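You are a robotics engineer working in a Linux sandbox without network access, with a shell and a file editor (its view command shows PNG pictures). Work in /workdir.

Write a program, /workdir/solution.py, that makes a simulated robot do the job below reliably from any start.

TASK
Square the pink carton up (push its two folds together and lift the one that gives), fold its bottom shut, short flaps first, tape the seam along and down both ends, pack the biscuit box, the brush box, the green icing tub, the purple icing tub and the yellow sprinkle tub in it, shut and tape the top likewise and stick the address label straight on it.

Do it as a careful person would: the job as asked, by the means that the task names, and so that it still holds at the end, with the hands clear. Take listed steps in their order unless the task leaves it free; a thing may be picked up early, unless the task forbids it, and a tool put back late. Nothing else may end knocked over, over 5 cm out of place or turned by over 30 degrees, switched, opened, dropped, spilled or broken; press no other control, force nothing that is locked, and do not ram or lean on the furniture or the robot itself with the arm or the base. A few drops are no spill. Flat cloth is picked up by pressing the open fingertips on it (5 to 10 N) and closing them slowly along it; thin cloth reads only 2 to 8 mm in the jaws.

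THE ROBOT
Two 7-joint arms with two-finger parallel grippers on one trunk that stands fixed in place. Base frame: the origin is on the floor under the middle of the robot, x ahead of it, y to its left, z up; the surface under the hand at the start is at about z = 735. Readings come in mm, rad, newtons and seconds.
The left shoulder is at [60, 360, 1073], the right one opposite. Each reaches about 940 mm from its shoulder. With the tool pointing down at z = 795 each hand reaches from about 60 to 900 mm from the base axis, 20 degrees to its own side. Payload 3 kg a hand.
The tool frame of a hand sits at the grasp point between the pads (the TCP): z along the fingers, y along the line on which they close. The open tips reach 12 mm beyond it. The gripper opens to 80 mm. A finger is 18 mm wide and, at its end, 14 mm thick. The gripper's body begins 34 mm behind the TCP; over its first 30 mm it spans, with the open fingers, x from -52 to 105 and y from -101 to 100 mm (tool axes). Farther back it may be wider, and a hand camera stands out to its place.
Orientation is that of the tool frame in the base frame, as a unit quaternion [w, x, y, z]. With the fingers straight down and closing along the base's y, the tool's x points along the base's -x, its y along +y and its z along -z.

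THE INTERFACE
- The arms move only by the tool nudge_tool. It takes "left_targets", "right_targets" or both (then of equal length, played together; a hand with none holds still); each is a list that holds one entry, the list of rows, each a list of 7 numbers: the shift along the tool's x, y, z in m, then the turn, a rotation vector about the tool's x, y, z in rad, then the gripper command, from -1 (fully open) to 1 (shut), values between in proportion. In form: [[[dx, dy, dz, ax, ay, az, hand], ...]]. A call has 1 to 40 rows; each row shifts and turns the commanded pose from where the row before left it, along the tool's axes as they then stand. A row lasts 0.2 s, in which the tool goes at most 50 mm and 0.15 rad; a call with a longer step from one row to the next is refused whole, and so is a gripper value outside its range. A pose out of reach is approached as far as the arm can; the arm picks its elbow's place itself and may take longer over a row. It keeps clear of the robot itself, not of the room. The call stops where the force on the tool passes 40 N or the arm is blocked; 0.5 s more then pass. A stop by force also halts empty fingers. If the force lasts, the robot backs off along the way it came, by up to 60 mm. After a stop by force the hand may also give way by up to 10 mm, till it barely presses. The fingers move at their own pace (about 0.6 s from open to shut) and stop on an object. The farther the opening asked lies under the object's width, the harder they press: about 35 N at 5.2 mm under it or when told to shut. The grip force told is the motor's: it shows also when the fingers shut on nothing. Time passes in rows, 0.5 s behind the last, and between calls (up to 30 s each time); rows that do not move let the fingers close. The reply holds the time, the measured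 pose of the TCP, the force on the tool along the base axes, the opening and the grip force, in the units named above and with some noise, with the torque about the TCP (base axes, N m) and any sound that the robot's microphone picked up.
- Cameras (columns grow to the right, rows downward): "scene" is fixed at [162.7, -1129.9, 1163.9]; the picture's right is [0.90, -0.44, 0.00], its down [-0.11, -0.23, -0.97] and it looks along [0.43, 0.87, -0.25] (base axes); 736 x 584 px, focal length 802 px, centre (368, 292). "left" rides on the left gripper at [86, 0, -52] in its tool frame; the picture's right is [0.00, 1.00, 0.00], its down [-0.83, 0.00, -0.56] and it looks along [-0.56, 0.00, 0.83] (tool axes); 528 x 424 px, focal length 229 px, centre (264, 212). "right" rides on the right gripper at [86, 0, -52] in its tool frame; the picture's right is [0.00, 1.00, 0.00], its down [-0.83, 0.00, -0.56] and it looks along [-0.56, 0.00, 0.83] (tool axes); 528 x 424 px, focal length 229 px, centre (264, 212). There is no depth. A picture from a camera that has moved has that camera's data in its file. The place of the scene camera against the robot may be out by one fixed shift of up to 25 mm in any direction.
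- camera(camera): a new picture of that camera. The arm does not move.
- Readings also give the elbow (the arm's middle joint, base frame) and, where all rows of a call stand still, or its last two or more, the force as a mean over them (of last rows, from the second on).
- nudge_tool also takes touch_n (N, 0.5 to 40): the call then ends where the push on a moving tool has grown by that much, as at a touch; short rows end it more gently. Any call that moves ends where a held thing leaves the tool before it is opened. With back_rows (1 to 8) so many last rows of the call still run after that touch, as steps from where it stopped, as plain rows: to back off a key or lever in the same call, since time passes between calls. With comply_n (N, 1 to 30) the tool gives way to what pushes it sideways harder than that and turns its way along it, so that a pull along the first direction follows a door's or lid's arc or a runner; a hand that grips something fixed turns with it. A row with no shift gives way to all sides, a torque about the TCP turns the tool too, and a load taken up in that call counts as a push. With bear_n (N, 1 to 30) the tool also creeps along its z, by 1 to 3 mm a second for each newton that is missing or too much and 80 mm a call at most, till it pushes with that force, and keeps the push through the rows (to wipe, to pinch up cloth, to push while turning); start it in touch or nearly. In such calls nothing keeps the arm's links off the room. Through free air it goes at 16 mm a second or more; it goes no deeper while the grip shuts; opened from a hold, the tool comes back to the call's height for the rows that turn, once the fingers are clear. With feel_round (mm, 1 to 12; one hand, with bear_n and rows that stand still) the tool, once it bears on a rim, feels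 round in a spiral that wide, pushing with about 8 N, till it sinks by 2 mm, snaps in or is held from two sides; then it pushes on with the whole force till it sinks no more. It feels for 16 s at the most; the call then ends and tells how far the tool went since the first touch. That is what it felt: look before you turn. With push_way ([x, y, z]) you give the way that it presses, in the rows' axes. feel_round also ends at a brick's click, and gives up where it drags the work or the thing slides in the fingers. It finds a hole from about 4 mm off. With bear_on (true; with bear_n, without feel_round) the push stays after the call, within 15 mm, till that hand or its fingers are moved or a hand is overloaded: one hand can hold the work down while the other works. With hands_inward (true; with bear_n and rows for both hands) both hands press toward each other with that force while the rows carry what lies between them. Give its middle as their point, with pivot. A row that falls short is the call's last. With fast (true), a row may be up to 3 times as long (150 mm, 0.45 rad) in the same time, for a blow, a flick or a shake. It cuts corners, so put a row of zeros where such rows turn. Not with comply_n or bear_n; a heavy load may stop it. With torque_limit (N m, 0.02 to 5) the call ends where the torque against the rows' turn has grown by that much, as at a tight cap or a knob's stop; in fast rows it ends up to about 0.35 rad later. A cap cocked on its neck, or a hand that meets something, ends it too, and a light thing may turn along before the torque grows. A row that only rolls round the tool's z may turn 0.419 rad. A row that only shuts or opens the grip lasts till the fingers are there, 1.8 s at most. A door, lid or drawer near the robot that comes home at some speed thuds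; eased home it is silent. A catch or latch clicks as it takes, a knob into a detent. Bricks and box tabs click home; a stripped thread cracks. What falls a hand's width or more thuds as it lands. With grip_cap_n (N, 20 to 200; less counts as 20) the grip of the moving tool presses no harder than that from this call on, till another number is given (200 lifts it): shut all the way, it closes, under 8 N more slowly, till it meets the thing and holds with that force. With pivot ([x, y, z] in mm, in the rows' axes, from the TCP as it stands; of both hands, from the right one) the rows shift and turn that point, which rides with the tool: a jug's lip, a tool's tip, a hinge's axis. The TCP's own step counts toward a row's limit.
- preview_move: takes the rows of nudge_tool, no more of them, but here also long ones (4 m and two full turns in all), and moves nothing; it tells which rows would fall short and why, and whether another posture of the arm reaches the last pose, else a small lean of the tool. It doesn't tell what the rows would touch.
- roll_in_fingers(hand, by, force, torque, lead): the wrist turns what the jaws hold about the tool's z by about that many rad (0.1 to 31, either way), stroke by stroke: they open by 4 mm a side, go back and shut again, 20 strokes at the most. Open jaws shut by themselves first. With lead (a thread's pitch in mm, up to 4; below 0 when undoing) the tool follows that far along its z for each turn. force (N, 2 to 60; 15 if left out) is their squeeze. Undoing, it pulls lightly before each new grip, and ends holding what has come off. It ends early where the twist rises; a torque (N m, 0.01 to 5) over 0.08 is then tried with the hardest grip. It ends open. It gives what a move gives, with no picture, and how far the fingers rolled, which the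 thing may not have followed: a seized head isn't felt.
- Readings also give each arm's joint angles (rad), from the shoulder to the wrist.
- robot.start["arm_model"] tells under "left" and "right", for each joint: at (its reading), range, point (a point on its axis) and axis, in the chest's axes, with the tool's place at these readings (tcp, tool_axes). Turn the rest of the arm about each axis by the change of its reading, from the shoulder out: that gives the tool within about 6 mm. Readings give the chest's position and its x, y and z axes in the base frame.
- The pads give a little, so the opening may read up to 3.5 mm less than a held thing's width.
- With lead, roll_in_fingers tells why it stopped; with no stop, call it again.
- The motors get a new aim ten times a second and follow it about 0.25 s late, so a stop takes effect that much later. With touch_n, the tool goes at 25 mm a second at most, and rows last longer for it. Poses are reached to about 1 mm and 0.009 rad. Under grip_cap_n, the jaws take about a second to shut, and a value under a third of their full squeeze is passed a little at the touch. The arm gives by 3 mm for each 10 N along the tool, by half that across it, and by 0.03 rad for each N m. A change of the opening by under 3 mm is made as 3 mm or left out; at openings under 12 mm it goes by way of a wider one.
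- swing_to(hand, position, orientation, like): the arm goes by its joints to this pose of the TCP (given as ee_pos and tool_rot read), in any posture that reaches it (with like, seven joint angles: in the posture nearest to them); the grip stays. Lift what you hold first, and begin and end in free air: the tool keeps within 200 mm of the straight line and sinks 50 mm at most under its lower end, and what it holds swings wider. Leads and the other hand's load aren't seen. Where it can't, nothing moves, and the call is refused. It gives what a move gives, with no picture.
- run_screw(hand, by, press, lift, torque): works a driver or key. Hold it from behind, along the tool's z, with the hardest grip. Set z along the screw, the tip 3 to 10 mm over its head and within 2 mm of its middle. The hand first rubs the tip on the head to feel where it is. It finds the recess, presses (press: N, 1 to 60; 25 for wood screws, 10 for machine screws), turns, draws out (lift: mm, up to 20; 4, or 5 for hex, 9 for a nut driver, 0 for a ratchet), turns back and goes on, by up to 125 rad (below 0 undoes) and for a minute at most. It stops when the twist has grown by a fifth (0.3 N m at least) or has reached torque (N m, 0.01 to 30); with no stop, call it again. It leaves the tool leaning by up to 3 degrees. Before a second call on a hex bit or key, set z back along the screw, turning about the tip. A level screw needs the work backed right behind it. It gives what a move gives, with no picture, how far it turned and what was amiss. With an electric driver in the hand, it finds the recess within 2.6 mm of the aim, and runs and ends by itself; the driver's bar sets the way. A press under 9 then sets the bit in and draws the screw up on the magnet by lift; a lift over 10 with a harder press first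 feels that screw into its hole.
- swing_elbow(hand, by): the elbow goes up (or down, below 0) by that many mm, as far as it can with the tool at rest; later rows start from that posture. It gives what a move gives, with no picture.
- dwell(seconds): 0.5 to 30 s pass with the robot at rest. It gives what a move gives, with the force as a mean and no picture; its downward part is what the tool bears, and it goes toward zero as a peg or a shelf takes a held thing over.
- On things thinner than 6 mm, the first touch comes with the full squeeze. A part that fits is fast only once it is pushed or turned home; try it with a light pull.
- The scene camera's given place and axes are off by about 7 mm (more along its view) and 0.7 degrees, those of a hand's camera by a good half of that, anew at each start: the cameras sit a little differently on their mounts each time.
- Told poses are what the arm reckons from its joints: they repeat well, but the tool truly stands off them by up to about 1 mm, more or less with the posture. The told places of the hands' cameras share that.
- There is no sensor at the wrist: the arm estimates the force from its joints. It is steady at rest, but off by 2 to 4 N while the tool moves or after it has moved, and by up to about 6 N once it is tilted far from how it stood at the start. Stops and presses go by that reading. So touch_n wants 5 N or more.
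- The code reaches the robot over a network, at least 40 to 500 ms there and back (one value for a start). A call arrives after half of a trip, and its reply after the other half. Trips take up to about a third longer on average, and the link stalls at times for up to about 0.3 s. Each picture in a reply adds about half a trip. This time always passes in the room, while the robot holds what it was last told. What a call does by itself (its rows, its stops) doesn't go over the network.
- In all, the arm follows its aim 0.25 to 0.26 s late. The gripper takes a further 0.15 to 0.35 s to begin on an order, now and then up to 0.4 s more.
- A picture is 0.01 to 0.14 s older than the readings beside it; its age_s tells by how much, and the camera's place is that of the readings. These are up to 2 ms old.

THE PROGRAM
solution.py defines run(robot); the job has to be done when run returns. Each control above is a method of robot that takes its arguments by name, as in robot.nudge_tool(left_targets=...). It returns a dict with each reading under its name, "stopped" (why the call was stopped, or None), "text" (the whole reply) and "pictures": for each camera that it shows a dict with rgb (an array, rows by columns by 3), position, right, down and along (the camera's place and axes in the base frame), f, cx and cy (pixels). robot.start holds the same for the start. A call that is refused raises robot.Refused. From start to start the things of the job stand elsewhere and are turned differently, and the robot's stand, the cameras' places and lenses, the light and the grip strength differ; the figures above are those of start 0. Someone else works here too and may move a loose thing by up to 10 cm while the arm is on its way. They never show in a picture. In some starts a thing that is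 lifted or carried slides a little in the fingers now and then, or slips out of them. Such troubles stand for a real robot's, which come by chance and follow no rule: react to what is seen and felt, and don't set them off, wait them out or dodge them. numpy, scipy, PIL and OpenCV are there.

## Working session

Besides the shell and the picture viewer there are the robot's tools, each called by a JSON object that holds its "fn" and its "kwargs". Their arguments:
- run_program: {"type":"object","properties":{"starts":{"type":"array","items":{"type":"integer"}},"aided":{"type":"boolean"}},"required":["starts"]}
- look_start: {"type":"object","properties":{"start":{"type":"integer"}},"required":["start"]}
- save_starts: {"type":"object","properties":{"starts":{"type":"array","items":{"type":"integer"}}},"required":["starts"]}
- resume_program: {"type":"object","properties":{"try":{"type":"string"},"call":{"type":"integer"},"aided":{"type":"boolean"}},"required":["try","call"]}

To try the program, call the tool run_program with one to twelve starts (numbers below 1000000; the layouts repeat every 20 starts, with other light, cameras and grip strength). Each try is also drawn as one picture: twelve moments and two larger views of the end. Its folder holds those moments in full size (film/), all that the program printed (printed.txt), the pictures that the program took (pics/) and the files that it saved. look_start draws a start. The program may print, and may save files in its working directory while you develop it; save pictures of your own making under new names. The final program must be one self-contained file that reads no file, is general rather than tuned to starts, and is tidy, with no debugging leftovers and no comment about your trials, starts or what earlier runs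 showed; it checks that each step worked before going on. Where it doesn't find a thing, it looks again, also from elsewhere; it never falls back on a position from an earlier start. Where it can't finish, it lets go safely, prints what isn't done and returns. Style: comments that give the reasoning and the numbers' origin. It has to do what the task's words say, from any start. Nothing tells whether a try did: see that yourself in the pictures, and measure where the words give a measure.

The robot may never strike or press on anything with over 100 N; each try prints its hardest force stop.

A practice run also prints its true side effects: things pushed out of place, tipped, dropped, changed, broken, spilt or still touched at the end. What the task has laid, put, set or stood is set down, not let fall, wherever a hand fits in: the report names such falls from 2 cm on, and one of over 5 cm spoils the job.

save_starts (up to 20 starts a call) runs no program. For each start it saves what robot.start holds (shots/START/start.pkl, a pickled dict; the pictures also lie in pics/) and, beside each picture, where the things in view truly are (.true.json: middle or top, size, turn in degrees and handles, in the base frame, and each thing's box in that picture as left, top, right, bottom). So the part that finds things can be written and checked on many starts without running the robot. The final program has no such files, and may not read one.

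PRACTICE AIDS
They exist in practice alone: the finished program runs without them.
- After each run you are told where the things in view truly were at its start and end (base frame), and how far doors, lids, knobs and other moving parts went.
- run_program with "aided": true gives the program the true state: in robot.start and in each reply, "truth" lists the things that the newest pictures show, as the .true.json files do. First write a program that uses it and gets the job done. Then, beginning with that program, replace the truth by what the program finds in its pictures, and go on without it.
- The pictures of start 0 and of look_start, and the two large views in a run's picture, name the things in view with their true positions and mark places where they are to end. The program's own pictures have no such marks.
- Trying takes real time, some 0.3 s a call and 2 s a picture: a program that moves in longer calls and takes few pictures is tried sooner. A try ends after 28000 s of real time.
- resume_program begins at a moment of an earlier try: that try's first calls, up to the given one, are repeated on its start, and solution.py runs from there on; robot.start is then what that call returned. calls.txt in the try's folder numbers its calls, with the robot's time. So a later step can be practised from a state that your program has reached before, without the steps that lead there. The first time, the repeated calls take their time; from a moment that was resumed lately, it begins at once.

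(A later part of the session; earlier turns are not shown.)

```bash
cd /workdir; for s in 6 9 13 14 0; do echo "== $s"; grep -v "^ready\|^{" runs/057_start$s/log.txt | head -22 | sed 's/[a-z][bt]f=[-0-9.]* //g; s/ w0.0 g[0-9]*//g' | cut -c1-190; done
```

```text
== 6
room 4.8918555715535845 [  0. -15.  -6.] 13.013476270448336
stand [393.5 -39.7 -95. ] (np.float64(463.4633192939256), -20, -105) 47.37699939841222 {'over': [135.0, 173.4], 'down': [13.5, 65.2], 'crack': [14.0, 65.5], 'open': [15.4, 76.1], 'lift': [55
down #16 t=22.2 L[375.1 162.4 750.1] F[-0.6 -0.2 -1. ] | R[ 341.7 -234.9  756.8] F[ 0.2 -1.4  1.1]
     bw=178.0 lw=2.0 rw=2.0 [400.0, 35.0, 737.0] -95.0 0
crack #18 t=25.9 L[374.2 152.4 749.5] F[ 3.7 30.4  4.2] | R[ 341.  -222.9  771.8] F[ -3.1 -33.3   2.7]
     bw=172.3 lw=7.7 rw=7.7 [400.0, 35.0, 737.0] -95.0 0
open #20 t=28.7 L[373.8 153.4 749.5] F[ 3.  24.7 -1.9] | R[ 342.2 -215.7  799.7] F[ -2.4 -26.4   6.7]
     bw=161.3 lw=18.7 rw=18.7 [400.0, 36.0, 737.0] -95.0 0
lift #22 t=36.2 L[375.  150.2 933.1] F[-0.4  0.4 -1.7] | R[ 343.1 -218.4  921.9] F[ 0.4 -4.  -1.2]
     bw=141.4 lw=38.6 rw=38.6 [395.0, 34.0, 890.0] -98.0 20
turn #24 t=43.4 L[487.5 164.6 925.5] F[-1.5  0.7 -1.2] | R[ 445.7 -205.   924.4] F[-1.2 -2.3 -0.8]
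     bw=144.3 lw=35.7 rw=35.7 [431.0, 55.0, 880.0] -110.0 106
   >> stopped in row 17 (right hand): the force on the tool passed its limit at 41 N (the readings are from after the stop); the commanded pose is now the measured one
== 9
room 10.054290166896966 [0. 0. 6.] 13.615189617806113
stand [ 477.7  -82.6 -101. ] (np.float64(472.6893253467591), -20, -105) 67.39133016905595 {'over': [131.4, 147.6], 'down': [10.1, 24.5], 'crack': [15.0, 41.9], 'open': [16.5, 50.1], 'lift': 
down #16 t=22.5 L[482.7 121.  748.7] F[-0.3  1.3 -1.4] | R[ 404.7 -271.   757.6] F[ 0.  -1.  -0.4]
     bw=178.0 lw=2.0 rw=2.0 [492.0, -9.0, 737.0] -101.0 0
crack #18 t=26.8 L[481.  110.3 747.9] F[ 3.3 26.3  0.3] | R[ 406.6 -258.4  771. ] F[ -5.6 -25.9   1. ]
     bw=172.6 lw=7.4 rw=7.4 [493.0, -8.0, 737.0] -101.0 0
open #20 t=30.4 L[480.3 111.4 748.7] F[ 2.6 21.  -4.2] | R[ 408.5 -251.6  799.8] F[ -4.1 -20.4   3.9]
     bw=161.0 lw=19.0 rw=19.0 [493.0, -8.0, 737.0] -101.0 0
lift #22 t=38.7 L[478.7 108.4 932.4] F[-0.9  1.7 -3.6] | R[ 409.  -256.1  922.4] F[-2.  -5.5  0.2]
     bw=140.8 lw=39.2 rw=39.2 [453.0, -3.0, 872.0] -115.0 63
turn #24 t=46.6 L[515.4 161.5 925.2] F[ 0.6 -0.7  0.7] | R[ 435.5 -201.7  924.8] F[-2.2 -5.7 -0.1]
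     bw=144.5 lw=35.5 rw=35.5 [454.0, 55.0, 870.0] -117.0 97
square #26 t=52.8 L[422.6 114.7 924.8] F[-1.5  0.1  5.6] | R[ 526.8 -152.   924.8] F[-1.4 -1.6 -0.7]
     bw=90.3 lw=89.7 rw=89.7 [401.0, 1.0, 861.0] -105.0 86
   >> stopped in row 4 (left hand): the force on the tool passed its limit at 45 N (the readings are from after the stop); the commanded pose is now the measured one
== 13
room 11.12502846292858 [ 0.  0. -6.] 20.164340384319317
stand [ 505.3  -91.1 -106. ] (np.float64(475.3271983137251), -20, -105) 85.11477075342808 {'over': [154.7, 154.9], 'down': [11.1, 23.8], 'crack': [12.2, 35.2], 'open': [13.3, 43.9], 'lift': 
down #16 t=19.5 L[527.1 111.1 749.1] F[0.3 0.8 2.2] | R[ 417.  -272.   756.8] F[-0.4  1.6  0.5]
     bw=178.0 lw=2.0 rw=2.0 [526.0, -19.0, 737.0] -106.0 0
crack #18 t=23.6 L[525.1 101.9 749.2] F[ 6.5 24.6  2.6] | R[ 420.2 -259.6  771.3] F[ -6.1 -22.1   1.8]
     bw=172.3 lw=7.7 rw=7.7 [527.0, -17.0, 737.0] -106.0 0
open #20 t=26.8 L[524.6 103.  749.5] F[ 5.3 19.1  0.1] | R[ 422.4 -253.2  799.3] F[ -5.8 -18.9   4.6]
     bw=161.3 lw=18.7 rw=18.7 [527.0, -17.0, 737.0] -106.0 0
lift #22 t=34.8 L[523.3  99.  933.7] F[-0.2  2.3 -1.1] | R[ 421.6 -257.1  921.9] F[-0.5 -1.5 -0.3]
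     bw=141.6 lw=38.4 rw=38.4 [515.0, -17.0, 874.0] -115.0 41
turn #24 t=42.5 L[533.8 156.6 924.9] F[-1.3  1.2  0. ] | R[ 422.4 -196.6  924.3] F[-1.5 -0.6 -1.8]
     bw=141.5 lw=38.5 rw=38.5 [447.0, 62.0, 894.0] -121.0 120
square #26 t=49.1 L[425.2 113.7 924.5] F[-1.9  2.9  1. ] | R[ 530.3 -151.3  925.2] F[-1.2 -2.4 -0.3]
     bw=98.7 lw=81.3 rw=81.3 [369.0, -4.0, 924.0] -92.0 115
bend #28 t=53.9 L[457.2  69.5 899.4] F[-0.9  1.3 -0.8] | R[ 498.3 -107.2  898.9] F[-1.7  2.3 -2. ]
     bw=137.4 lw=42.6 rw=42.6 [332.0, 29.0, 861.0] -74.0 90
free #30 t=59.7 L[411.8 128.7 896.5] F[ 0.9 -0.9 -1.4] | R[ 543.8 -166.2  895.7] F[-2.   0.9 -2.1]
     bw=137.4 lw=42.6 rw=42.6 [332.0, 29.0, 861.0] -74.0 90
away #32 t=63.4 L[ 415.   143.2 1066.1] F[-2.1 -1.6 -1.9] | R[ 558.  -170.3 1066.2] F[-1.7  1.3 -1. ]
     bw=137.4 lw=42.6 rw=42.6 [332.0, 29.0, 861.0] -74.0 90
box [397.5  -9.7 911.5] 106.0 tilt 90 z 861.0 bw=137.4 lw=42.6 rw=42.6
work place [460.   -5.  911.5] 9.793166882728897
== 14
room 11.124460627551912 [0. 0. 0.] 11.124460627551912
stand [415. -60. -90.] (np.float64(435.0), -20, -105) 32.02779694419567 {'over': [129.7, 143.3], 'down': [11.1, 37.0], 'crack': [11.3, 45.9], 'open': [12.6, 56.5], 'lift': [41.6, 84.5], 'tur
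down #16 t=20.6 L[379.6 139.6 748.8] F[ 0.1  0.3 -0.1] | R[ 380.4 -259.5  756.3] F[-0.5  0.6  0.5]
     bw=178.0 lw=2.0 rw=2.0 [415.0, 15.0, 737.0] -90.0 0
crack #18 t=24.1 L[379.  130.  748.3] F[ 0.4 30.2  2.9] | R[ 379.6 -247.   772. ] F[  0.9 -30.1   3.5]
     bw=171.9 lw=8.1 rw=8.1 [414.0, 16.0, 737.0] -90.0 0
open #20 t=26.8 L[378.5 130.4 748.5] F[ 0.4 23.8 -1.4] | R[ 380.1 -240.2  800.2] F[ -0.2 -21.5   6. ]
     bw=160.7 lw=19.3 rw=19.3 [414.0, 16.0, 737.0] -90.0 0
lift #22 t=34.4 L[380.5 127.5 933.3] F[-0.1  3.6 -2.3] | R[ 380.9 -243.8  921.6] F[-0.8 -6.5  0.8]
     bw=142.5 lw=37.5 rw=37.5 [411.0, 14.0, 891.0] -91.0 22
turn #24 t=41.5 L[442.5 166.  925.2] F[ 0.6 -1.2 -2.3] | R[ 433.  -205.7  924.3] F[ 1.5 -7.1  1.9]
     bw=142.5 lw=37.5 rw=37.5 [395.0, 51.0, 888.0] -106.0 107
square #26 t=46.0 L[385.3 114.7 925.4] F[ 1.   0.8 -2.9] | R[ 489.6 -152.   924.2] F[ 2.5 -4.   0.8]
     bw=89.6 lw=90.4 rw=90.4 [361.0, 1.0, 873.0] -105.0 90
   >> the right wrist leant on something, up to 9 N
bend #28 t=50.3 L[417.4  70.8 898.7] F[ 2.6 -1.5 -3.2] | R[ 458.7 -107.9  897.4] F[ 2.2 -4.7  0.5]
     bw=46.4 lw=133.6 rw=133.6 [360.0, -29.0, 861.0] -126.0 90
   >> the right wrist leant on something, up to 5 N
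free #30 t=55.7 L[371.7 128.9 896.4] F[ 3.6 -1.5 -2.3] | R[ 503.9 -167.8  895.1] F[ 2.1 -2.   0.7]
     bw=90.2 lw=89.8 rw=89.8 [361.0, 0.0, 861.0] -105.0 90
away #32 t=58.8 L[ 375.1  144.5 1066.2] F[ 3.7 -1.5 -3. ] | R[ 518.  -170.9 1065.1] F[ 2.6 -3.6  0. ]
     bw=90.2 lw=89.8 rw=89.8 [361.0, 0.0, 861.0] -105.0 90
== 0
room 12.071458442611792 [0. 0. 0.] 12.071458442611792
stand [ 562.8 -127.3 -108. ] (np.float64(507.823725421879), -20, -120) 82.58016340310998 {'over': [171.0, 147.4], 'down': [26.5, 34.9], 'crack': [41.9, 34.7], 'open': [40.4, 50.9], 'lift': [
down #16 t=20.6 L[591.3  73.7 749.2] F[ 2.1  1.  -1. ] | R[ 468.4 -305.5  757.3] F[0.  0.6 1.5]
     bw=178.0 lw=2.0 rw=2.0 [586.0, -56.0, 737.0] -108.0 0
crack #18 t=24.5 L[589.7  64.3 749.6] F[ 6.8 21.3  1.9] | R[ 471.6 -293.3  771.4] F[ -7.6 -24.    1.3]
     bw=172.5 lw=7.5 rw=7.5 [587.0, -55.0, 737.0] -108.0 0
open #20 t=27.6 L[589.5  65.4 749.5] F[ 5.9 17.2 -1.6] | R[ 474.7 -286.9  799.8] F[ -6.8 -19.2   4.2]
     bw=161.4 lw=18.6 rw=18.6 [587.0, -54.0, 737.0] -108.0 0
lift #22 t=35.6 L[587.4  61.8 933.6] F[0.9 4.6 0.1] | R[ 473.4 -290.7  923.1] F[ 0.7 -4.2  0.7]
     bw=141.3 lw=38.7 rw=38.7 [580.0, -56.0, 891.0] -111.0 21
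turn #24 t=43.1 L[572.5 154.2 925.7] F[-1.6  5.6 -0.4] | R[ 449.2 -195.3  924.4] F[ 0.4 -4.9  3.7]
     bw=141.3 lw=38.7 rw=38.7 [498.0, 58.0, 896.0] -125.0 99
square #26 t=48.4 L[494.6 122.4 925.2] F[-0.7  3.1  0. ] | R[ 527.2 -161.5  924.9] F[-0.8 -4.5  2.5]
     bw=88.5 lw=91.5 rw=91.5 [439.0, 17.0, 895.0] -121.0 94
bend #28 t=53.1 L[513.6  72.4 899.3] F[-0.8  3.9  0.9] | R[ 508.  -110.6  898.6] F[-0.5 -6.6  3.4]
     bw=46.3 lw=133.7 rw=133.7 [433.0, -9.0, 861.0] -141.0 90
free #30 t=58.9 L[485.3 140.3 896.4] F[-1.   2.9  0.3] | R[ 536.1 -179.2  896. ] F[ 1.1 -1.9  2. ]
     bw=89.3 lw=90.7 rw=90.7 [442.0, 18.0, 861.0] -120.0 90
away #32 t=62.4 L[ 492.5  153.7 1066.7] F[-2.2  2.7  1.4] | R[ 549.2 -186.8 1065.9] F[-0.2 -2.5  3. ]
     bw=89.3 lw=90.7 rw=90.7 [442.0, 18.0, 861.0] -120.0 90
box [508.7 -19.5 911.5] 60.0 tilt 90 z 861.0 bw=89.3 lw=90.7 rw=90.7
work place [510.  -15.  911.5] 12.0
```

```bash
cd /workdir; ls; wc -l src/*.py; cat dev/b.sh; cat src/a_base.py src/b_arm.py
```

```text
__pycache__
dev
pics
runs
shots
solution.py
src
start0
v
   88 src/a_base.py
  252 src/b_arm.py
   39 src/c_things.py
   50 src/d_truth.py
  132 src/e_stand.py
   85 src/f_flaps.py
   88 src/g_carry.py
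  129 src/h_tape.py
   70 src/i_pack.py
   43 src/z_dev.py
  976 total
#!/bin/bash
# b.sh experiment [eyes]
cd /workdir; cat src/a_base.py src/b_arm.py src/c_things.py src/${2:-d_truth}.py src/[e-y]_*.py src/z_dev.py dev/$1.py > solution.py; python3 -m pyflakes solution.py 2>/dev/null | grep undefined; python3 -m py_compile solution.py
import re
from collections import Counter

import cv2
import numpy as np
from scipy.spatial.transform import Rotation

X, Y, Z = np.eye(3)
DOWN = np.diag([-1.0, 1.0, -1.0])      # tool axes with the fingers straight down
HANDS = ('left', 'right')


class Trouble(Exception):
    """A step has not gone as meant; whoever catches this looks again before going on."""


# ---------------------------------------------------------------- geometry
# Lengths are mm and angles degrees. A pose is (position, matrix of axes); a way is a list of poses.

def vec(*v):
    return np.array(v, float)


def unit(v):
    return np.asarray(v, float) / np.linalg.norm(v)


def sind(a):
    return np.sin(np.radians(a))


def cosd(a):
    return np.cos(np.radians(a))


def heading(v):
    return np.degrees(np.arctan2(v[1], v[0]))


def wrap(angle, period=360):
    return (angle + period / 2) % period - period / 2


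def rot(axis, angle):
    return Rotation.from_rotvec(unit(axis) * np.radians(angle)).as_matrix()


def frame(z, x):
    """Axes with this z, and with their x as near to the given one as can be."""
    z = unit(z)
    x = unit(x - z * np.dot(x, z))
    return np.column_stack([x, np.cross(z, x), z])


def shifted(pose, by):
    return pose[0] + by, pose[1]


def steps_between(a, b, step, turn):
    """How many steps of at most `step` mm and `turn` rad lead from one pose to the other."""
    angle = Rotation.from_matrix(a[1].T @ b[1]).magnitude()
    return int(max(1, np.ceil(max(np.linalg.norm(b[0] - a[0]) / step, angle / turn) - 1e-6)))


def between(a, b, n):
    spin = Rotation.from_matrix(a[1].T @ b[1]).as_rotvec()
    return [(a[0] + (b[0] - a[0]) * k, a[1] @ Rotation.from_rotvec(spin * k).as_matrix())
            for k in np.arange(1, n + 1) / n]


def filled(ways, step, turn):
    """The hands' ways (of equal length) with poses put in between, still in step with each other."""
    out = {hand: [way[0]] for hand, way in ways.items()}
    for k in range(1, len(next(iter(ways.values())))):
        n = max(steps_between(way[k - 1], way[k], step, turn) for way in ways.values())
        for hand, way in ways.items():
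            out[hand] += between(way[k - 1], way[k], n)
    return out


def part(ways, start, stop=None):
    return {hand: way[start:stop] for hand, way in ways.items()}


def paired(moments):
    """A list of (left pose, right pose) as the two hands' ways."""
    return {hand: [m[i] for m in moments] for i, hand in enumerate(HANDS)}


# ---------------------------------------------------------------- the arms

class Arm:
    """One arm's kinematics from robot.start['arm_model'], for many postures at once."""

    # Balls (x, y, z, radius; tool axes) that wrap the gripper's body, its camera and the wrist.
    HAND = np.array([[0, y, -66, 33] for y in (-72, -36, 0, 36, 72)] + [[0, y, -110, 28] for y in (-62, 62)]
                    + [[86, 0, -52, 20], [55, 0, -78, 12], [-36, 0, -66, 18]]
                    + [[0, 0, -115, 44], [0, 0, -160, 46], [0, 0, -207, 52], [0, 0, -240, 46]], float)
    LINK_RADII = vec(65, 70, 60, 58, 36, 50, 55)       # upper arm, elbow, then along the forearm

    def __init__(self, model, chest, side):
        self.side = side
        self.zero, self.limits = np.array(model['at']), np.array(model['range'])
        self.points, self.axes = np.array(model['point']) + chest, np.array([unit(a) for a in model['axis']])
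        self.tcp, self.tool = np.array(model['tcp']) + chest, np.array(model['tool_axes']).T
        self.cross = np.array([np.cross(np.eye(3), a) for a in self.axes])
        self.load = np.zeros((0, 4))                   # balls round what the hand holds

    def forward(self, q):
        d = (q - self.zero)[:, :, None, None]
        turns = np.eye(3) + np.sin(d) * self.cross + (1 - np.cos(d)) * (self.cross @ self.cross)
        R, t = np.tile(np.eye(3), (len(q), 1, 1)), np.zeros((len(q), 3))
        points, axes = np.empty((len(q), 7, 3)), np.empty((len(q), 7, 3))
        for i in range(7):
            points[:, i], axes[:, i] = R @ self.points[i] + t, R @ self.axes[i]
            R = R @ turns[:, i]
            t = points[:, i] - R @ self.points[i]
        return R @ self.tcp + t, R @ self.tool, points, axes

    def inverse(self, pose, q, rounds=3):
        """Damped least-motion steps toward the pose, as the robot takes them; also the error left."""
        for k in range(rounds + 1):
            p, R, points, axes = self.forward(q)
            e = np.hstack([(pose[0] - p) / 300, Rotation.from_matrix(pose[1] @ R.transpose(0, 2, 1)).as_rotvec()])
            error = np.abs(e).max(1)
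            if k == rounds or error.max() < 2e-3:
                return q, error
            J = np.concatenate([np.cross(axes, p[:, None] - points) / 300, axes], 2)
            dq = (J @ np.linalg.solve(J.transpose(0, 2, 1) @ J + 1e-3 * np.eye(6), e[..., None]))[..., 0]
            q = np.clip(q + dq * np.minimum(1, 0.4 / (np.abs(dq).max(1, keepdims=True) + 1e-9)), *self.limits.T)

    def postures(self, pose, now):
        """Distinct postures that reach the pose, from seeds near the present one and spread widely."""
        rng = np.random.default_rng(0)
        q = rng.uniform([-1.0, -0.6, -1.0, 1.2, -2.3, -0.3, -3.4], [1.4, 1.0, 1.0, 2.8, 2.3, 2.8, 1.9], (90, 7))
        q[0], q[1:20] = now, now + rng.normal(0, 0.3, (19, 7))
        q, error = self.inverse(pose, np.clip(q, *self.limits.T), 40)
        kept = []
        for one in q[error < 3e-3]:
            if all(np.abs(one - other).max() > 0.12 for other in kept):
                kept.append(one)
        return np.array(kept).reshape(-1, 7)

    def follow(self, q, way):
        track = []
        for pose in way:
            q, error = self.inverse(pose, q)
            track.append((q, error))
        return map(np.array, zip(*track))

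    def balls(self, q):
        """Balls (x, y, z, radius) round the links (the first 7), the gripper (the next 10), the wrist and the load."""
        p, R, points, axes = self.forward(q.reshape(-1, 7))
        elbow, wrist, beam = points[:, 3], points[:, 4], -self.side * 80 * axes[:, 5]
        forearm = 384 * np.sign(np.sum(axes[:, 4] * (wrist - elbow), 1, keepdims=True)) * axes[:, 4]
        links = np.stack([(points[:, 1] + 2 * points[:, 2]) / 3, elbow, wrist - 0.8 * forearm, wrist - 0.55 * forearm,
                          wrist - 0.28 * forearm + beam, wrist + beam, wrist], 1)
        carried = np.vstack([self.HAND, self.load])
        middles = np.concatenate([links, p[:, None] + carried[:, :3] @ R.transpose(0, 2, 1)], 1)
        radii = np.broadcast_to(np.r_[self.LINK_RADII, carried[:, 3]][:, None], (*middles.shape[:2], 1))
        return np.concatenate([middles, radii], 2).reshape(*q.shape[:-1], -1, 4)


def gap_between(a, b):
    """Least gap between two arms' balls. Gripper against gripper is left out: those are placed on purpose."""
    a, b = a[..., :, None, :], b[..., None, :, :]
    gaps = np.linalg.norm(a[..., :3] - b[..., :3], axis=-1) - a[..., 3] - b[..., 3]
    gaps[..., 7:17, 7:17] = np.inf
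    return gaps.min((-1, -2))


def gap_to_blocks(balls, blocks):
    """Least gap to blocks that stand on the work top: (x, y, yaw, half length, half width, top, corner radius)."""
    x, y, z, r = np.moveaxis(balls, -1, 0)
    gaps = np.full(x.shape, 500.0)
    for bx, by, yaw, length, width, top, corner in blocks:
        along, across = (x - bx) * cosd(yaw) + (y - by) * sind(yaw), (y - by) * cosd(yaw) - (x - bx) * sind(yaw)
        along, across = np.abs(along) - length + corner, np.abs(across) - width + corner
        aside = np.hypot(np.maximum(along, 0), np.maximum(across, 0)) + np.minimum(np.maximum(along, across), 0) - corner
        inside = np.minimum(np.maximum(aside, z - top), 0)
        gaps = np.minimum(gaps, np.hypot(np.maximum(aside, 0), np.maximum(z - top, 0)) + inside)
    return (gaps - r).min(-1)


def hand_balls(way, opening):
    """Small balls over fingers, body, camera, back plate and wrist, at each pose of the way."""
    shape = np.array([[0, side * (opening / 2 + y), z, 9] for side in (1, -1) for y, z in ((6, 4), (9, -10), (14, -25))]
                     + [[x, y, z, r] for wide, z, r in ((14, -40, 6), (22, -70, 10), (18, -95, 10)) for x in (wide, -wide)
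                        for y in np.linspace(r - 101, 101 - r, 11)]
                     + [[92, 0, -61, 21], [55, 0, -78, 10]] + [[-48, y, z, 5] for y in (14, -14) for z in (-55, -84)]
                     + Arm.HAND[-4:].tolist())
    return np.vstack([np.c_[p + shape[:, :3] @ R.T, shape[:, 3]] for p, R in way])


def gap_to_room(balls, blocks):
    """Least gap to the wall on the left, to the trunk and, for the links, to what stands on the work top."""
    x, y, z, r = np.moveaxis(balls, -1, 0)
    return np.min([(np.minimum(535 - y, np.hypot(x + 20, y) - 150) - r).min(-1), (z - r - TABLE)[..., :7].min(-1),
                   gap_to_blocks(balls[..., :7, :], blocks)], 0)


def plan(arms, now, ways, blocks, stay=(), alone=False):
    """Postures to begin the ways in, best first, as (score, {hand: joint angles}).

    The robot keeps its posture along rows, so the start has to suit the whole way. The score is the
    least of: room to the joints' limits in rad, gaps in 100 mm, and a penalty for poses out of reach.
    Hands in `stay` keep the posture they have; with `alone` the other arm will be out of the way.
    """
    ways, found = filled(ways, 40, 0.15), {}
    for hand, arm in arms.items():
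        if hand not in ways:
            found[hand] = now[hand][None], np.ones(1), np.zeros(1), arm.balls(now[hand][None])[None]
            continue
        q = now[hand][None] if hand in stay else arm.postures(ways[hand][0], now[hand])
        if not len(q):
            return []
        track, error = arm.follow(q, ways[hand])
        balls = arm.balls(track)
        room = np.minimum(track - arm.limits[:, 0], arm.limits[:, 1] - track).min((0, 2))
        score = np.min([room - 10 * np.maximum(error.max(0) - 0.01, 0), gap_to_room(balls, blocks).min(0) / 100,
                        (balls[:, :, 1, 2].min(0) - 1050) / 300], 0)
        # A short swing, a smooth track and an upright elbow are liked.
        cost = (0.02 * np.linalg.norm(q - now[hand], axis=1) + 0.03 * np.abs(track[:, :, [0, 2]]).mean((0, 2))
                + 0.1 * np.abs(np.diff(track, axis=0, append=track[-1:])).max((0, 2)))
        best = np.argsort(cost - np.minimum(score, 0.35))[:12]
        found[hand] = q[best], score[best], cost[best], balls[::2, best]
    (ql, sl, cl, bl), (qr, sr, cr, br) = found['left'], found['right']
    score = np.minimum(sl[:, None], sr)
    if not alone:
        score = np.minimum(score, gap_between(bl[:, :, None], br[:, None]).min(0) / 100)
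    merit = np.minimum(score, 0.3) + (0.3 * np.minimum(sl, 0.35) - cl)[:, None] + 0.3 * np.minimum(sr, 0.35) - cr
    order = zip(*np.unravel_index(np.argsort(-merit, axis=None), merit.shape))
    return [(score[i, j], {'left': ql[i], 'right': qr[j]}) for i, j in order]


class Bot:
    """The robot, moved by poses in the base frame."""

    HOME = {'left': (vec(480, 300, 1140), DOWN), 'right': (vec(480, -300, 1140), DOWN)}

    def __init__(self, robot):
        self.robot, self.reading, self.heard = robot, dict(robot.start), Counter()
        chest = np.array(robot.start['chest position'])
        self.arms = {hand: Arm(robot.start['arm_model'][hand], chest, side) for hand, side in zip(HANDS, (1, -1))}
        self.aim = {hand: self.pose(hand) for hand in HANDS}
        self.blocks = {}                               # what stands about, by name
        self.opening = {hand: 0 if self.get(hand, 'grip_force') > 5 else min(self.get(hand, 'grip_width'), 80)
                        for hand in HANDS}

    def get(self, hand, what):
        return np.array(self.reading[f'{hand}_{what}'], float)

    def pose(self, hand):
        w, x, y, z = self.get(hand, 'tool_rot')
        return self.get(hand, 'ee_pos'), Rotation.from_quat([x, y, z, w]).as_matrix()

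    def call(self, control, **arguments):
        try:
            reply = getattr(self.robot, control)(**arguments)
        except self.robot.Refused as refusal:
            raise Trouble(f'{control} refused: {refusal}')
        self.reading.update(reply)
        for sounds in re.findall(r'heard: (.*)', reply['text']):
            self.heard.update(sounds.split(', '))
        return reply

    def go(self, ways, step=40, turn=0.13, still=0, jaws=None, **options):
        """Follows the ways by rows of at most `step` mm and `turn` rad, then rests for `still` rows.

        Returns True where a touch that was asked for ended the move; any other stop is a Trouble.
        """
        ways = filled({hand: [self.aim[hand], *way] for hand, way in ways.items()}, step, turn)
        rows = {}
        for hand, way in ways.items():
            way += way[-1:] * still
            if jaws is not None:
                self.opening[hand] = jaws
            rows[hand] = [[*map(float, R.T @ (q - p) / 1000), *map(float, Rotation.from_matrix(R.T @ Q).as_rotvec()),
                           float(1 - self.opening[hand] / 40)] for (p, R), (q, Q) in zip(way, way[1:])]
        for i in range(0, len(rows[hand]), 40):
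            reply = self.call('nudge_tool', **{f'{hand}_targets': [rows[hand][i:i + 40]] for hand in ways}, **options)
            if reply['stopped'] or 'out of reach' in reply['text']:
                self.aim.update({hand: self.pose(hand) for hand in ways})
                if reply['stopped'] and 'touch_n' in options:
                    return True
                raise Trouble(reply['stopped'] or 'a pose was out of reach')
        self.aim.update({hand: way[-1] for hand, way in ways.items()})
        return False

    def move(self, hand, *way, **how):
        return self.go({hand: way}, **how)

    def shift(self, hand, by, **how):
        return self.move(hand, shifted(self.aim[hand], by), **how)

    def jaws(self, hand, opening, still=4, **options):
        self.move(hand, self.aim[hand], jaws=opening, still=still, **options)

    def dwell(self, seconds):
        self.call('dwell', seconds=seconds)

    def clutter(self, but=None):
        return [block for name, blocks in self.blocks.items() if name != but for block in blocks]

    def options(self, ways, **how):
        return plan(self.arms, {hand: self.get(hand, 'joint angles') for hand in HANDS}, ways,
                    self.clutter(), **how)

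    def ready(self, ways, jaws=None, stay=(), alone=False):
        """Swings to the first poses of the ways, in postures that suit the whole of them."""
        options = self.options(ways, stay=stay, alone=alone)
        movers = [hand for hand in ways if hand not in stay]
        if jaws is not None and any(self.opening[hand] != jaws for hand in movers):
            self.go({hand: [self.aim[hand]] for hand in movers}, jaws=jaws)
        for hand in movers:
            for score, posture in options[:20]:
                if self.swing(hand, ways[hand][0], posture[hand]):
                    break
            else:
                raise Trouble(f'the {hand} arm finds no way to its place')
            debug('ready', hand, f'{score:.2f}', np.round(posture[hand], 2).tolist())
            options = [o for o in options if np.array_equal(o[1][hand], posture[hand])]

    def swing(self, hand, pose, posture):
        x, y, z, w = map(float, Rotation.from_matrix(pose[1]).as_quat())
        try:
            reply = self.call('swing_to', hand=hand, position=pose[0].tolist(), orientation=[w, x, y, z],
                              like=posture.tolist())
        except Trouble:
            return False
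        self.aim[hand] = self.pose(hand)
        if reply['stopped']:
            raise Trouble(reply['stopped'])
        return True

    def home(self, *hands):
        for hand in hands or HANDS:
            if np.linalg.norm(self.aim[hand][0] - self.HOME[hand][0]) > 5:
                self.ready({hand: [self.HOME[hand]]})
```

```bash
cd /workdir; cat src/c_things.py src/d_truth.py src/e_stand.py
```

```text
# ---------------------------------------------------------------- the things' shapes

TABLE = 735                      # height of the work top
LENGTH, WIDTH, WALL = 210, 150, 101      # the carton between its creases
FLAP, CARD = 75, 3
END = LENGTH / 2 + CARD          # from the carton's middle to the outside of an end wall
TIP = 12.4                       # a fingertip's reach beyond the TCP; it is 18 wide


class Box:
    """The standing carton.

    `rim` is the middle between the upper long creases, `s` points along the seam to the left and `f`
    across it, away from the robot. `skew` is how far the end walls are turned from square, and `flaps`
    tells how far each upper flap is folded in (0 upright, 90 shut), by the way it lies from the middle.
    """

    def __init__(self, x, y, yaw, upright, skew=0.0, flaps=None):
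        self.upright, self.skew, self.flaps = upright, skew, flaps or {}
        self.rim = vec(x, y, TABLE + WALL + (CARD if upright else FLAP + 0.5))
        self.yaw = wrap(yaw - 90, 180) + 90
        self.s = vec(cosd(self.yaw), sind(self.yaw), 0)
        self.f = np.cross(self.s, Z)
        self.top = self.rim + CARD * Z


def tip_pose(point, R, edge):
    """The pose that puts a fingertip's edge (+1: the one on the camera's side) on a point."""
    return point - R @ vec(9 * edge, 0, TIP), R


def leaning(out, lean):
    """Fingers down, the hand leaning by this much toward `out`, with its camera on that side."""
    return frame(-Z * cosd(lean) - out * sind(lean), out)



PARK = {'left': (vec(580, 420, 1200), DOWN), 'right': (vec(580, -420, 1200), DOWN)}

def see_box(b, *cams):
    T = peek(b, *cams); c = T['pink carton']; a = vec(cosd(c['yaw']), sind(c['yaw']), 0)
    th = [T[n]['now'] for n in T if n.endswith(('left wall', 'right wall'))] + [180 - T[n]['now'] for n in T if n.endswith('back wall')]
    up = c['centre'][2] < 845
    n = np.cross(Z, a) * (-1 if up else 1)
    C = vec(*c['centre']) + n * (1.5 + 75 * sind(th[0])) + a * 75 * cosd(th[0])
    box = Box(C[0], C[1], c['yaw'], up, th[0] - 90)
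    for name, t in T.items():
        if name.endswith('top flap' if up else 'bottom flap'):
            d = vec(*t['pivot']) - box.rim
            k = ('left' if d @ box.s > 0 else 'right') if abs(d @ box.s) > 50 else ('far' if d @ box.f > 0 else 'near')
            box.flaps[k] = t['now']
    debug('box', box.rim, box.yaw, 'tilt', c['tilt'], 'z', c['centre'][2], flaps(T))
    return box


def see_flat(b):
    T = peek(b, 'scene', 'left', 'right'); c = T['pink carton']
    return (*(vec(*c['centre'][:2]) + 75 * vec(cosd(c['yaw']), sind(c['yaw']))), c['yaw'])


def see_gun(b):
    g = peek(b, 'scene', 'right')['red tape gun']
    return vec(*g['handles'][0]), rot(Z, g['yaw'])


def truth_blocks(T):
    B = {}
    for name, t in T.items():
        if name.endswith(('tub', 'box')):
            B[name] = [(*t['centre'][:2], t['yaw'], t['size'][0] / 2, t['size'][1] / 2, t['foot_top_z'][1], 24 * name.endswith('tub'))]
        if name.endswith('gun') and t['centre'][2] < 780:
            at = lambda x, y: (vec(*t['handles'][0]) + rot(Z, t['yaw']) @ vec(x, y, 0))[:2]
            B['gun'] = [(*at(10, 0), t['yaw'], 70, 14, 780, 5), (*at(133, 27), 0, 53, 53, 793, 53), (*at(215, -15), t['yaw'], 33, 30, 793, 10)]
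        if name == 'address label':
            B['feeder'] = [(t['centre'][0] - 14 * sind(t['yaw']), t['centre'][1] + 14 * cosd(t['yaw']), t['yaw'], 60, 71, 810, 0)]
    return B


def see_clutter(b):
    b.blocks.update(truth_blocks(peek(b, 'scene', 'left', 'right')))
    debug({k: np.round(v[0][:3]).tolist() for k, v in b.blocks.items()})


def see_thing(b, name):
    T = peek(b, 'scene', 'left', 'right')
    t = T.get(name)
    if t: b.blocks[name] = truth_blocks({name: t})[name]
    return b.blocks[name][0][:3]


# ---------------------------------------------------------------- squaring the carton up

def stand_ways(flat, goal):
    """Both hands' poses from the flat carton (x, y, yaw) to the tube standing bottom up at the goal, by stages.

    The tube is a four-bar linkage whose corner angle is `theta`. A fingertip's edge sits in each of the two
    folds, 35 mm from the middle of the walls toward the bottom flaps, so that the weight helps the turn.
    """
    u = vec(cosd(flat[2]), sind(flat[2]), 0)                   # from the left fold to the right one
    left_fold = vec(*flat[:2], 0) - 180 * u - 35 * np.cross(Z, u)

    def e(angle):
        return u * cosd(angle) + Z * sind(angle)

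    def tips(left, right, leans):
        return [tip_pose(left, leaning(-u, leans[0]), -1), tip_pose(right, leaning(u, leans[1]), -1)]

    def lying(left, right, up_left, up_right):
        return tips(left_fold + left * u + up_left * Z, left_fold + right * u + up_right * Z, (3, 3))

    def held(theta, slope, middle, leans, overlap, turn=np.eye(3)):
        diagonal = LENGTH * e(slope - theta / 2) + WIDTH * e(slope + theta / 2)
        half = diagonal / 2 - overlap * unit(diagonal)
        return [(middle + turn @ p, turn @ R) for p, R in tips(-half, half, leans)]

    def upended(k):
        return rot(Z, (goal[2] + 45 - flat[2]) * k) @ rot(u, -90)

    air, over, rest = left_fold + 178 * u + 925 * Z, vec(*goal[:2], 925), vec(*goal[:2], TABLE + 161)
    steep = (45, 45)
    stages = {
        'over': [lying(-10, 369, 900, 900)],
        'down': [lying(-10, 369, 790, 790), lying(-10, 369, 737, 745)],
        # 22 mm of overlap gives about 30 N against the arms' own give; then the right fold rises on its arc.
        'crack': [lying(11, 349, 737, 745)] + [lying(11, 199 + WIDTH * cosd(a), 737, 739.5 + WIDTH * sind(a)) for a in (4, 6, 8)],
        'open': [held(a, a / 2, left_fold + 737.5 * Z + (LENGTH * u + WIDTH * e(a)) / 2, (3, 3), overlap)
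                 for a, overlap in ((12, 10), (16, 9), (20, 8))],
        'lift': [held(20, slope, air - drop * Z, leans, 8) for slope, drop, leans in ((6, 125, (3, 3)), (0, 75, (20, 20)), (0, 0, steep))],
        'turn': [held(20, 0, air + (over - air) * k, steep, 8, rot(u, -90 * k)) for k in np.linspace(0.1, 1, 10)],
        'square': [held(a, 0, over, steep, overlap, upended(k)) for a, overlap, k in
                   ((30, 6, 0), (40, 4.5, 0.1), (50, 3.5, 0.3), (60, 3, 0.5), (75, 2.5, 0.75), (90, 2, 1))],
        # The creases spring back by some 44 degrees, so they are bent that far past square.
        'bend': [held(a, 0, rest + 3 * Z, steep, 2, upended(1)) for a in (90, 100, 110, 120, BENT - 2)],
        'free': [held(a, 0, rest, steep, 2, upended(1)) for a in (BENT - 2, 115, 100, 85, 70)]}
    stages['away'] = [[(p - 15 * R[:, 2] + rise * Z, R) for p, R in stages['free'][-1]] for rise in (0, 170)]
    return {name: paired(moments) for name, moments in stages.items()}


BENT = 134


def joined(ways):
    return {hand: [pose for way in ways for pose in way[hand]] for hand in HANDS}


def bent_outline(goal):
    """Balls along the foot of the tube while it is bent farthest."""
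    a, b = (size * vec(cosd(goal[2] + 45 + side * BENT / 2), sind(goal[2] + 45 + side * BENT / 2), 0) / 2
            for size, side in ((LENGTH, -1), (WIDTH, 1)))
    return outline([vec(*goal[:2], TABLE + 15) + corner for corner in (a + b, a - b, -a - b, b - a)])


def outline(corners):
    return np.array([[*(p + (q - p) * k), 3] for p, q in zip(corners, np.roll(corners, 1, 0)) for k in np.arange(0, 1, 0.05)])


def feasible(b, candidates, ways_for, most=25):
    """The first candidate whose ways the arms follow with room to spare, else the best of those tried."""
    scores = []
    for candidate in candidates[:most]:
        options = b.options(ways_for(candidate))
        scores.append(options[0][0] if options else -np.inf)
        if scores[-1] > 0.15:
            break
    return candidates[int(np.argmax(scores))]


def stand_place(b, flat, edge):
    """Where the tube has room, near where both arms work best."""
    def merit(goal):
        hands = stand_ways(flat, goal)['free']
        room = gap_to_blocks(np.vstack([bent_outline(goal), *(hand_balls(way[::2], 0) for way in hands.values())]), b.clutter())
        return min(room, 20) - np.hypot(goal[0] - 470, goal[1] + 20) / 20 - abs(goal[2] + 105) / 20

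    places = [(x, y, yaw) for x in edge + np.arange(95, 260, 25) for y in range(-100, 31, 40) for yaw in (-105, -120, -135)]
    return feasible(b, sorted(places, key=merit, reverse=True), lambda goal: joined(stand_ways(flat, goal).values()))


def flat_outline(flat):
    u = vec(cosd(flat[2]), sind(flat[2]), 0)
    return outline([vec(*flat[:2], TABLE + 10) + 180 * i * u + 126 * j * np.cross(Z, u) for i, j in ((1, 1), (1, -1), (-1, -1), (-1, 1))])


def make_room(b, flat):
    """Slides the flat carton a little under two fingertips where the hands would not fit beside its folds."""
    def room(flat):
        stages = stand_ways(flat, (*flat[:2], -120))
        hands = np.vstack([hand_balls([stages['down'][hand][1], stages['crack'][hand][0]], 0) for hand in HANDS])
        return min(gap_to_blocks(hands, b.clutter()), gap_to_blocks(flat_outline(flat), b.clutter()) + 8)

    moves = [vec(dx, dy, turn) for dx in (0, -20, -35, -50) for dy in range(-45, 46, 15) for turn in (0, -6, 6, -12, 12)]
    goal = flat + max(moves, key=lambda m: min(room(flat + m), 12) - np.linalg.norm(m * vec(1, 1, 2)) / 15)
    debug('room', room(flat), goal - flat, room(goal))
    if room(flat) > 4 or room(goal) < room(flat) + 3:
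        return flat
    hand = 'left' if flat[1] > 0 else 'right'
    start, end = ((vec(x, y, TABLE + 6 + TIP), rot(Z, yaw + 90) @ DOWN) for x, y, yaw in (flat, goal))
    b.ready({hand: [shifted(start, 200 * Z), start, end]}, 80)
    b.move(hand, shifted(start, 20 * Z))
    b.move(hand, shifted(start, -6 * Z), step=4, touch_n=7); st(b, 'touch')
    down = (b.aim[hand][0][2] - start[0][2] - 1) * Z
    b.move(hand, shifted(start, down), shifted(end, down), step=5, turn=0.03, still=2); st(b, 'slid')
    b.move(hand, shifted(end, 200 * Z))
    b.home()
    return see_flat(b)


def stand_up(b):
    flat = see_flat(b)
    edge = b.edge = flat[0] - 150
    flat = make_room(b, vec(*flat))
    goal = stand_place(b, flat, edge)
    stages = stand_ways(flat, goal)
    debug('stand', flat, goal, gap_to_blocks(bent_outline(goal), b.clutter()), {n: [round(float(gap_to_blocks(hand_balls(w[h], 0), b.clutter())), 1) for h in HANDS] for n, w in stages.items()})
    b.ready(joined(stages.values()), 0)
    stages = stand_ways(see_flat(b), goal)
    b.go(part(stages['down'], 0, 1))
    for name, step, turn in (('down', 10, 0.1), ('crack', 4, 0.1), ('open', 4, 0.1), ('lift', 6, 0.05), ('turn', 10, 0.06),
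                             ('square', 6, 0.06), ('bend', 6, 0.1), ('free', 4, 0.1), ('away', 20, 0.1)):
        b.go(part(stages[name], name == 'down'), step=step, turn=turn, still=2); st(b, name); T = peek(b); c = T.get('pink carton', {}); debug('    ', flaps(T), c.get('centre'), c.get('yaw'), c.get('tilt'))
```

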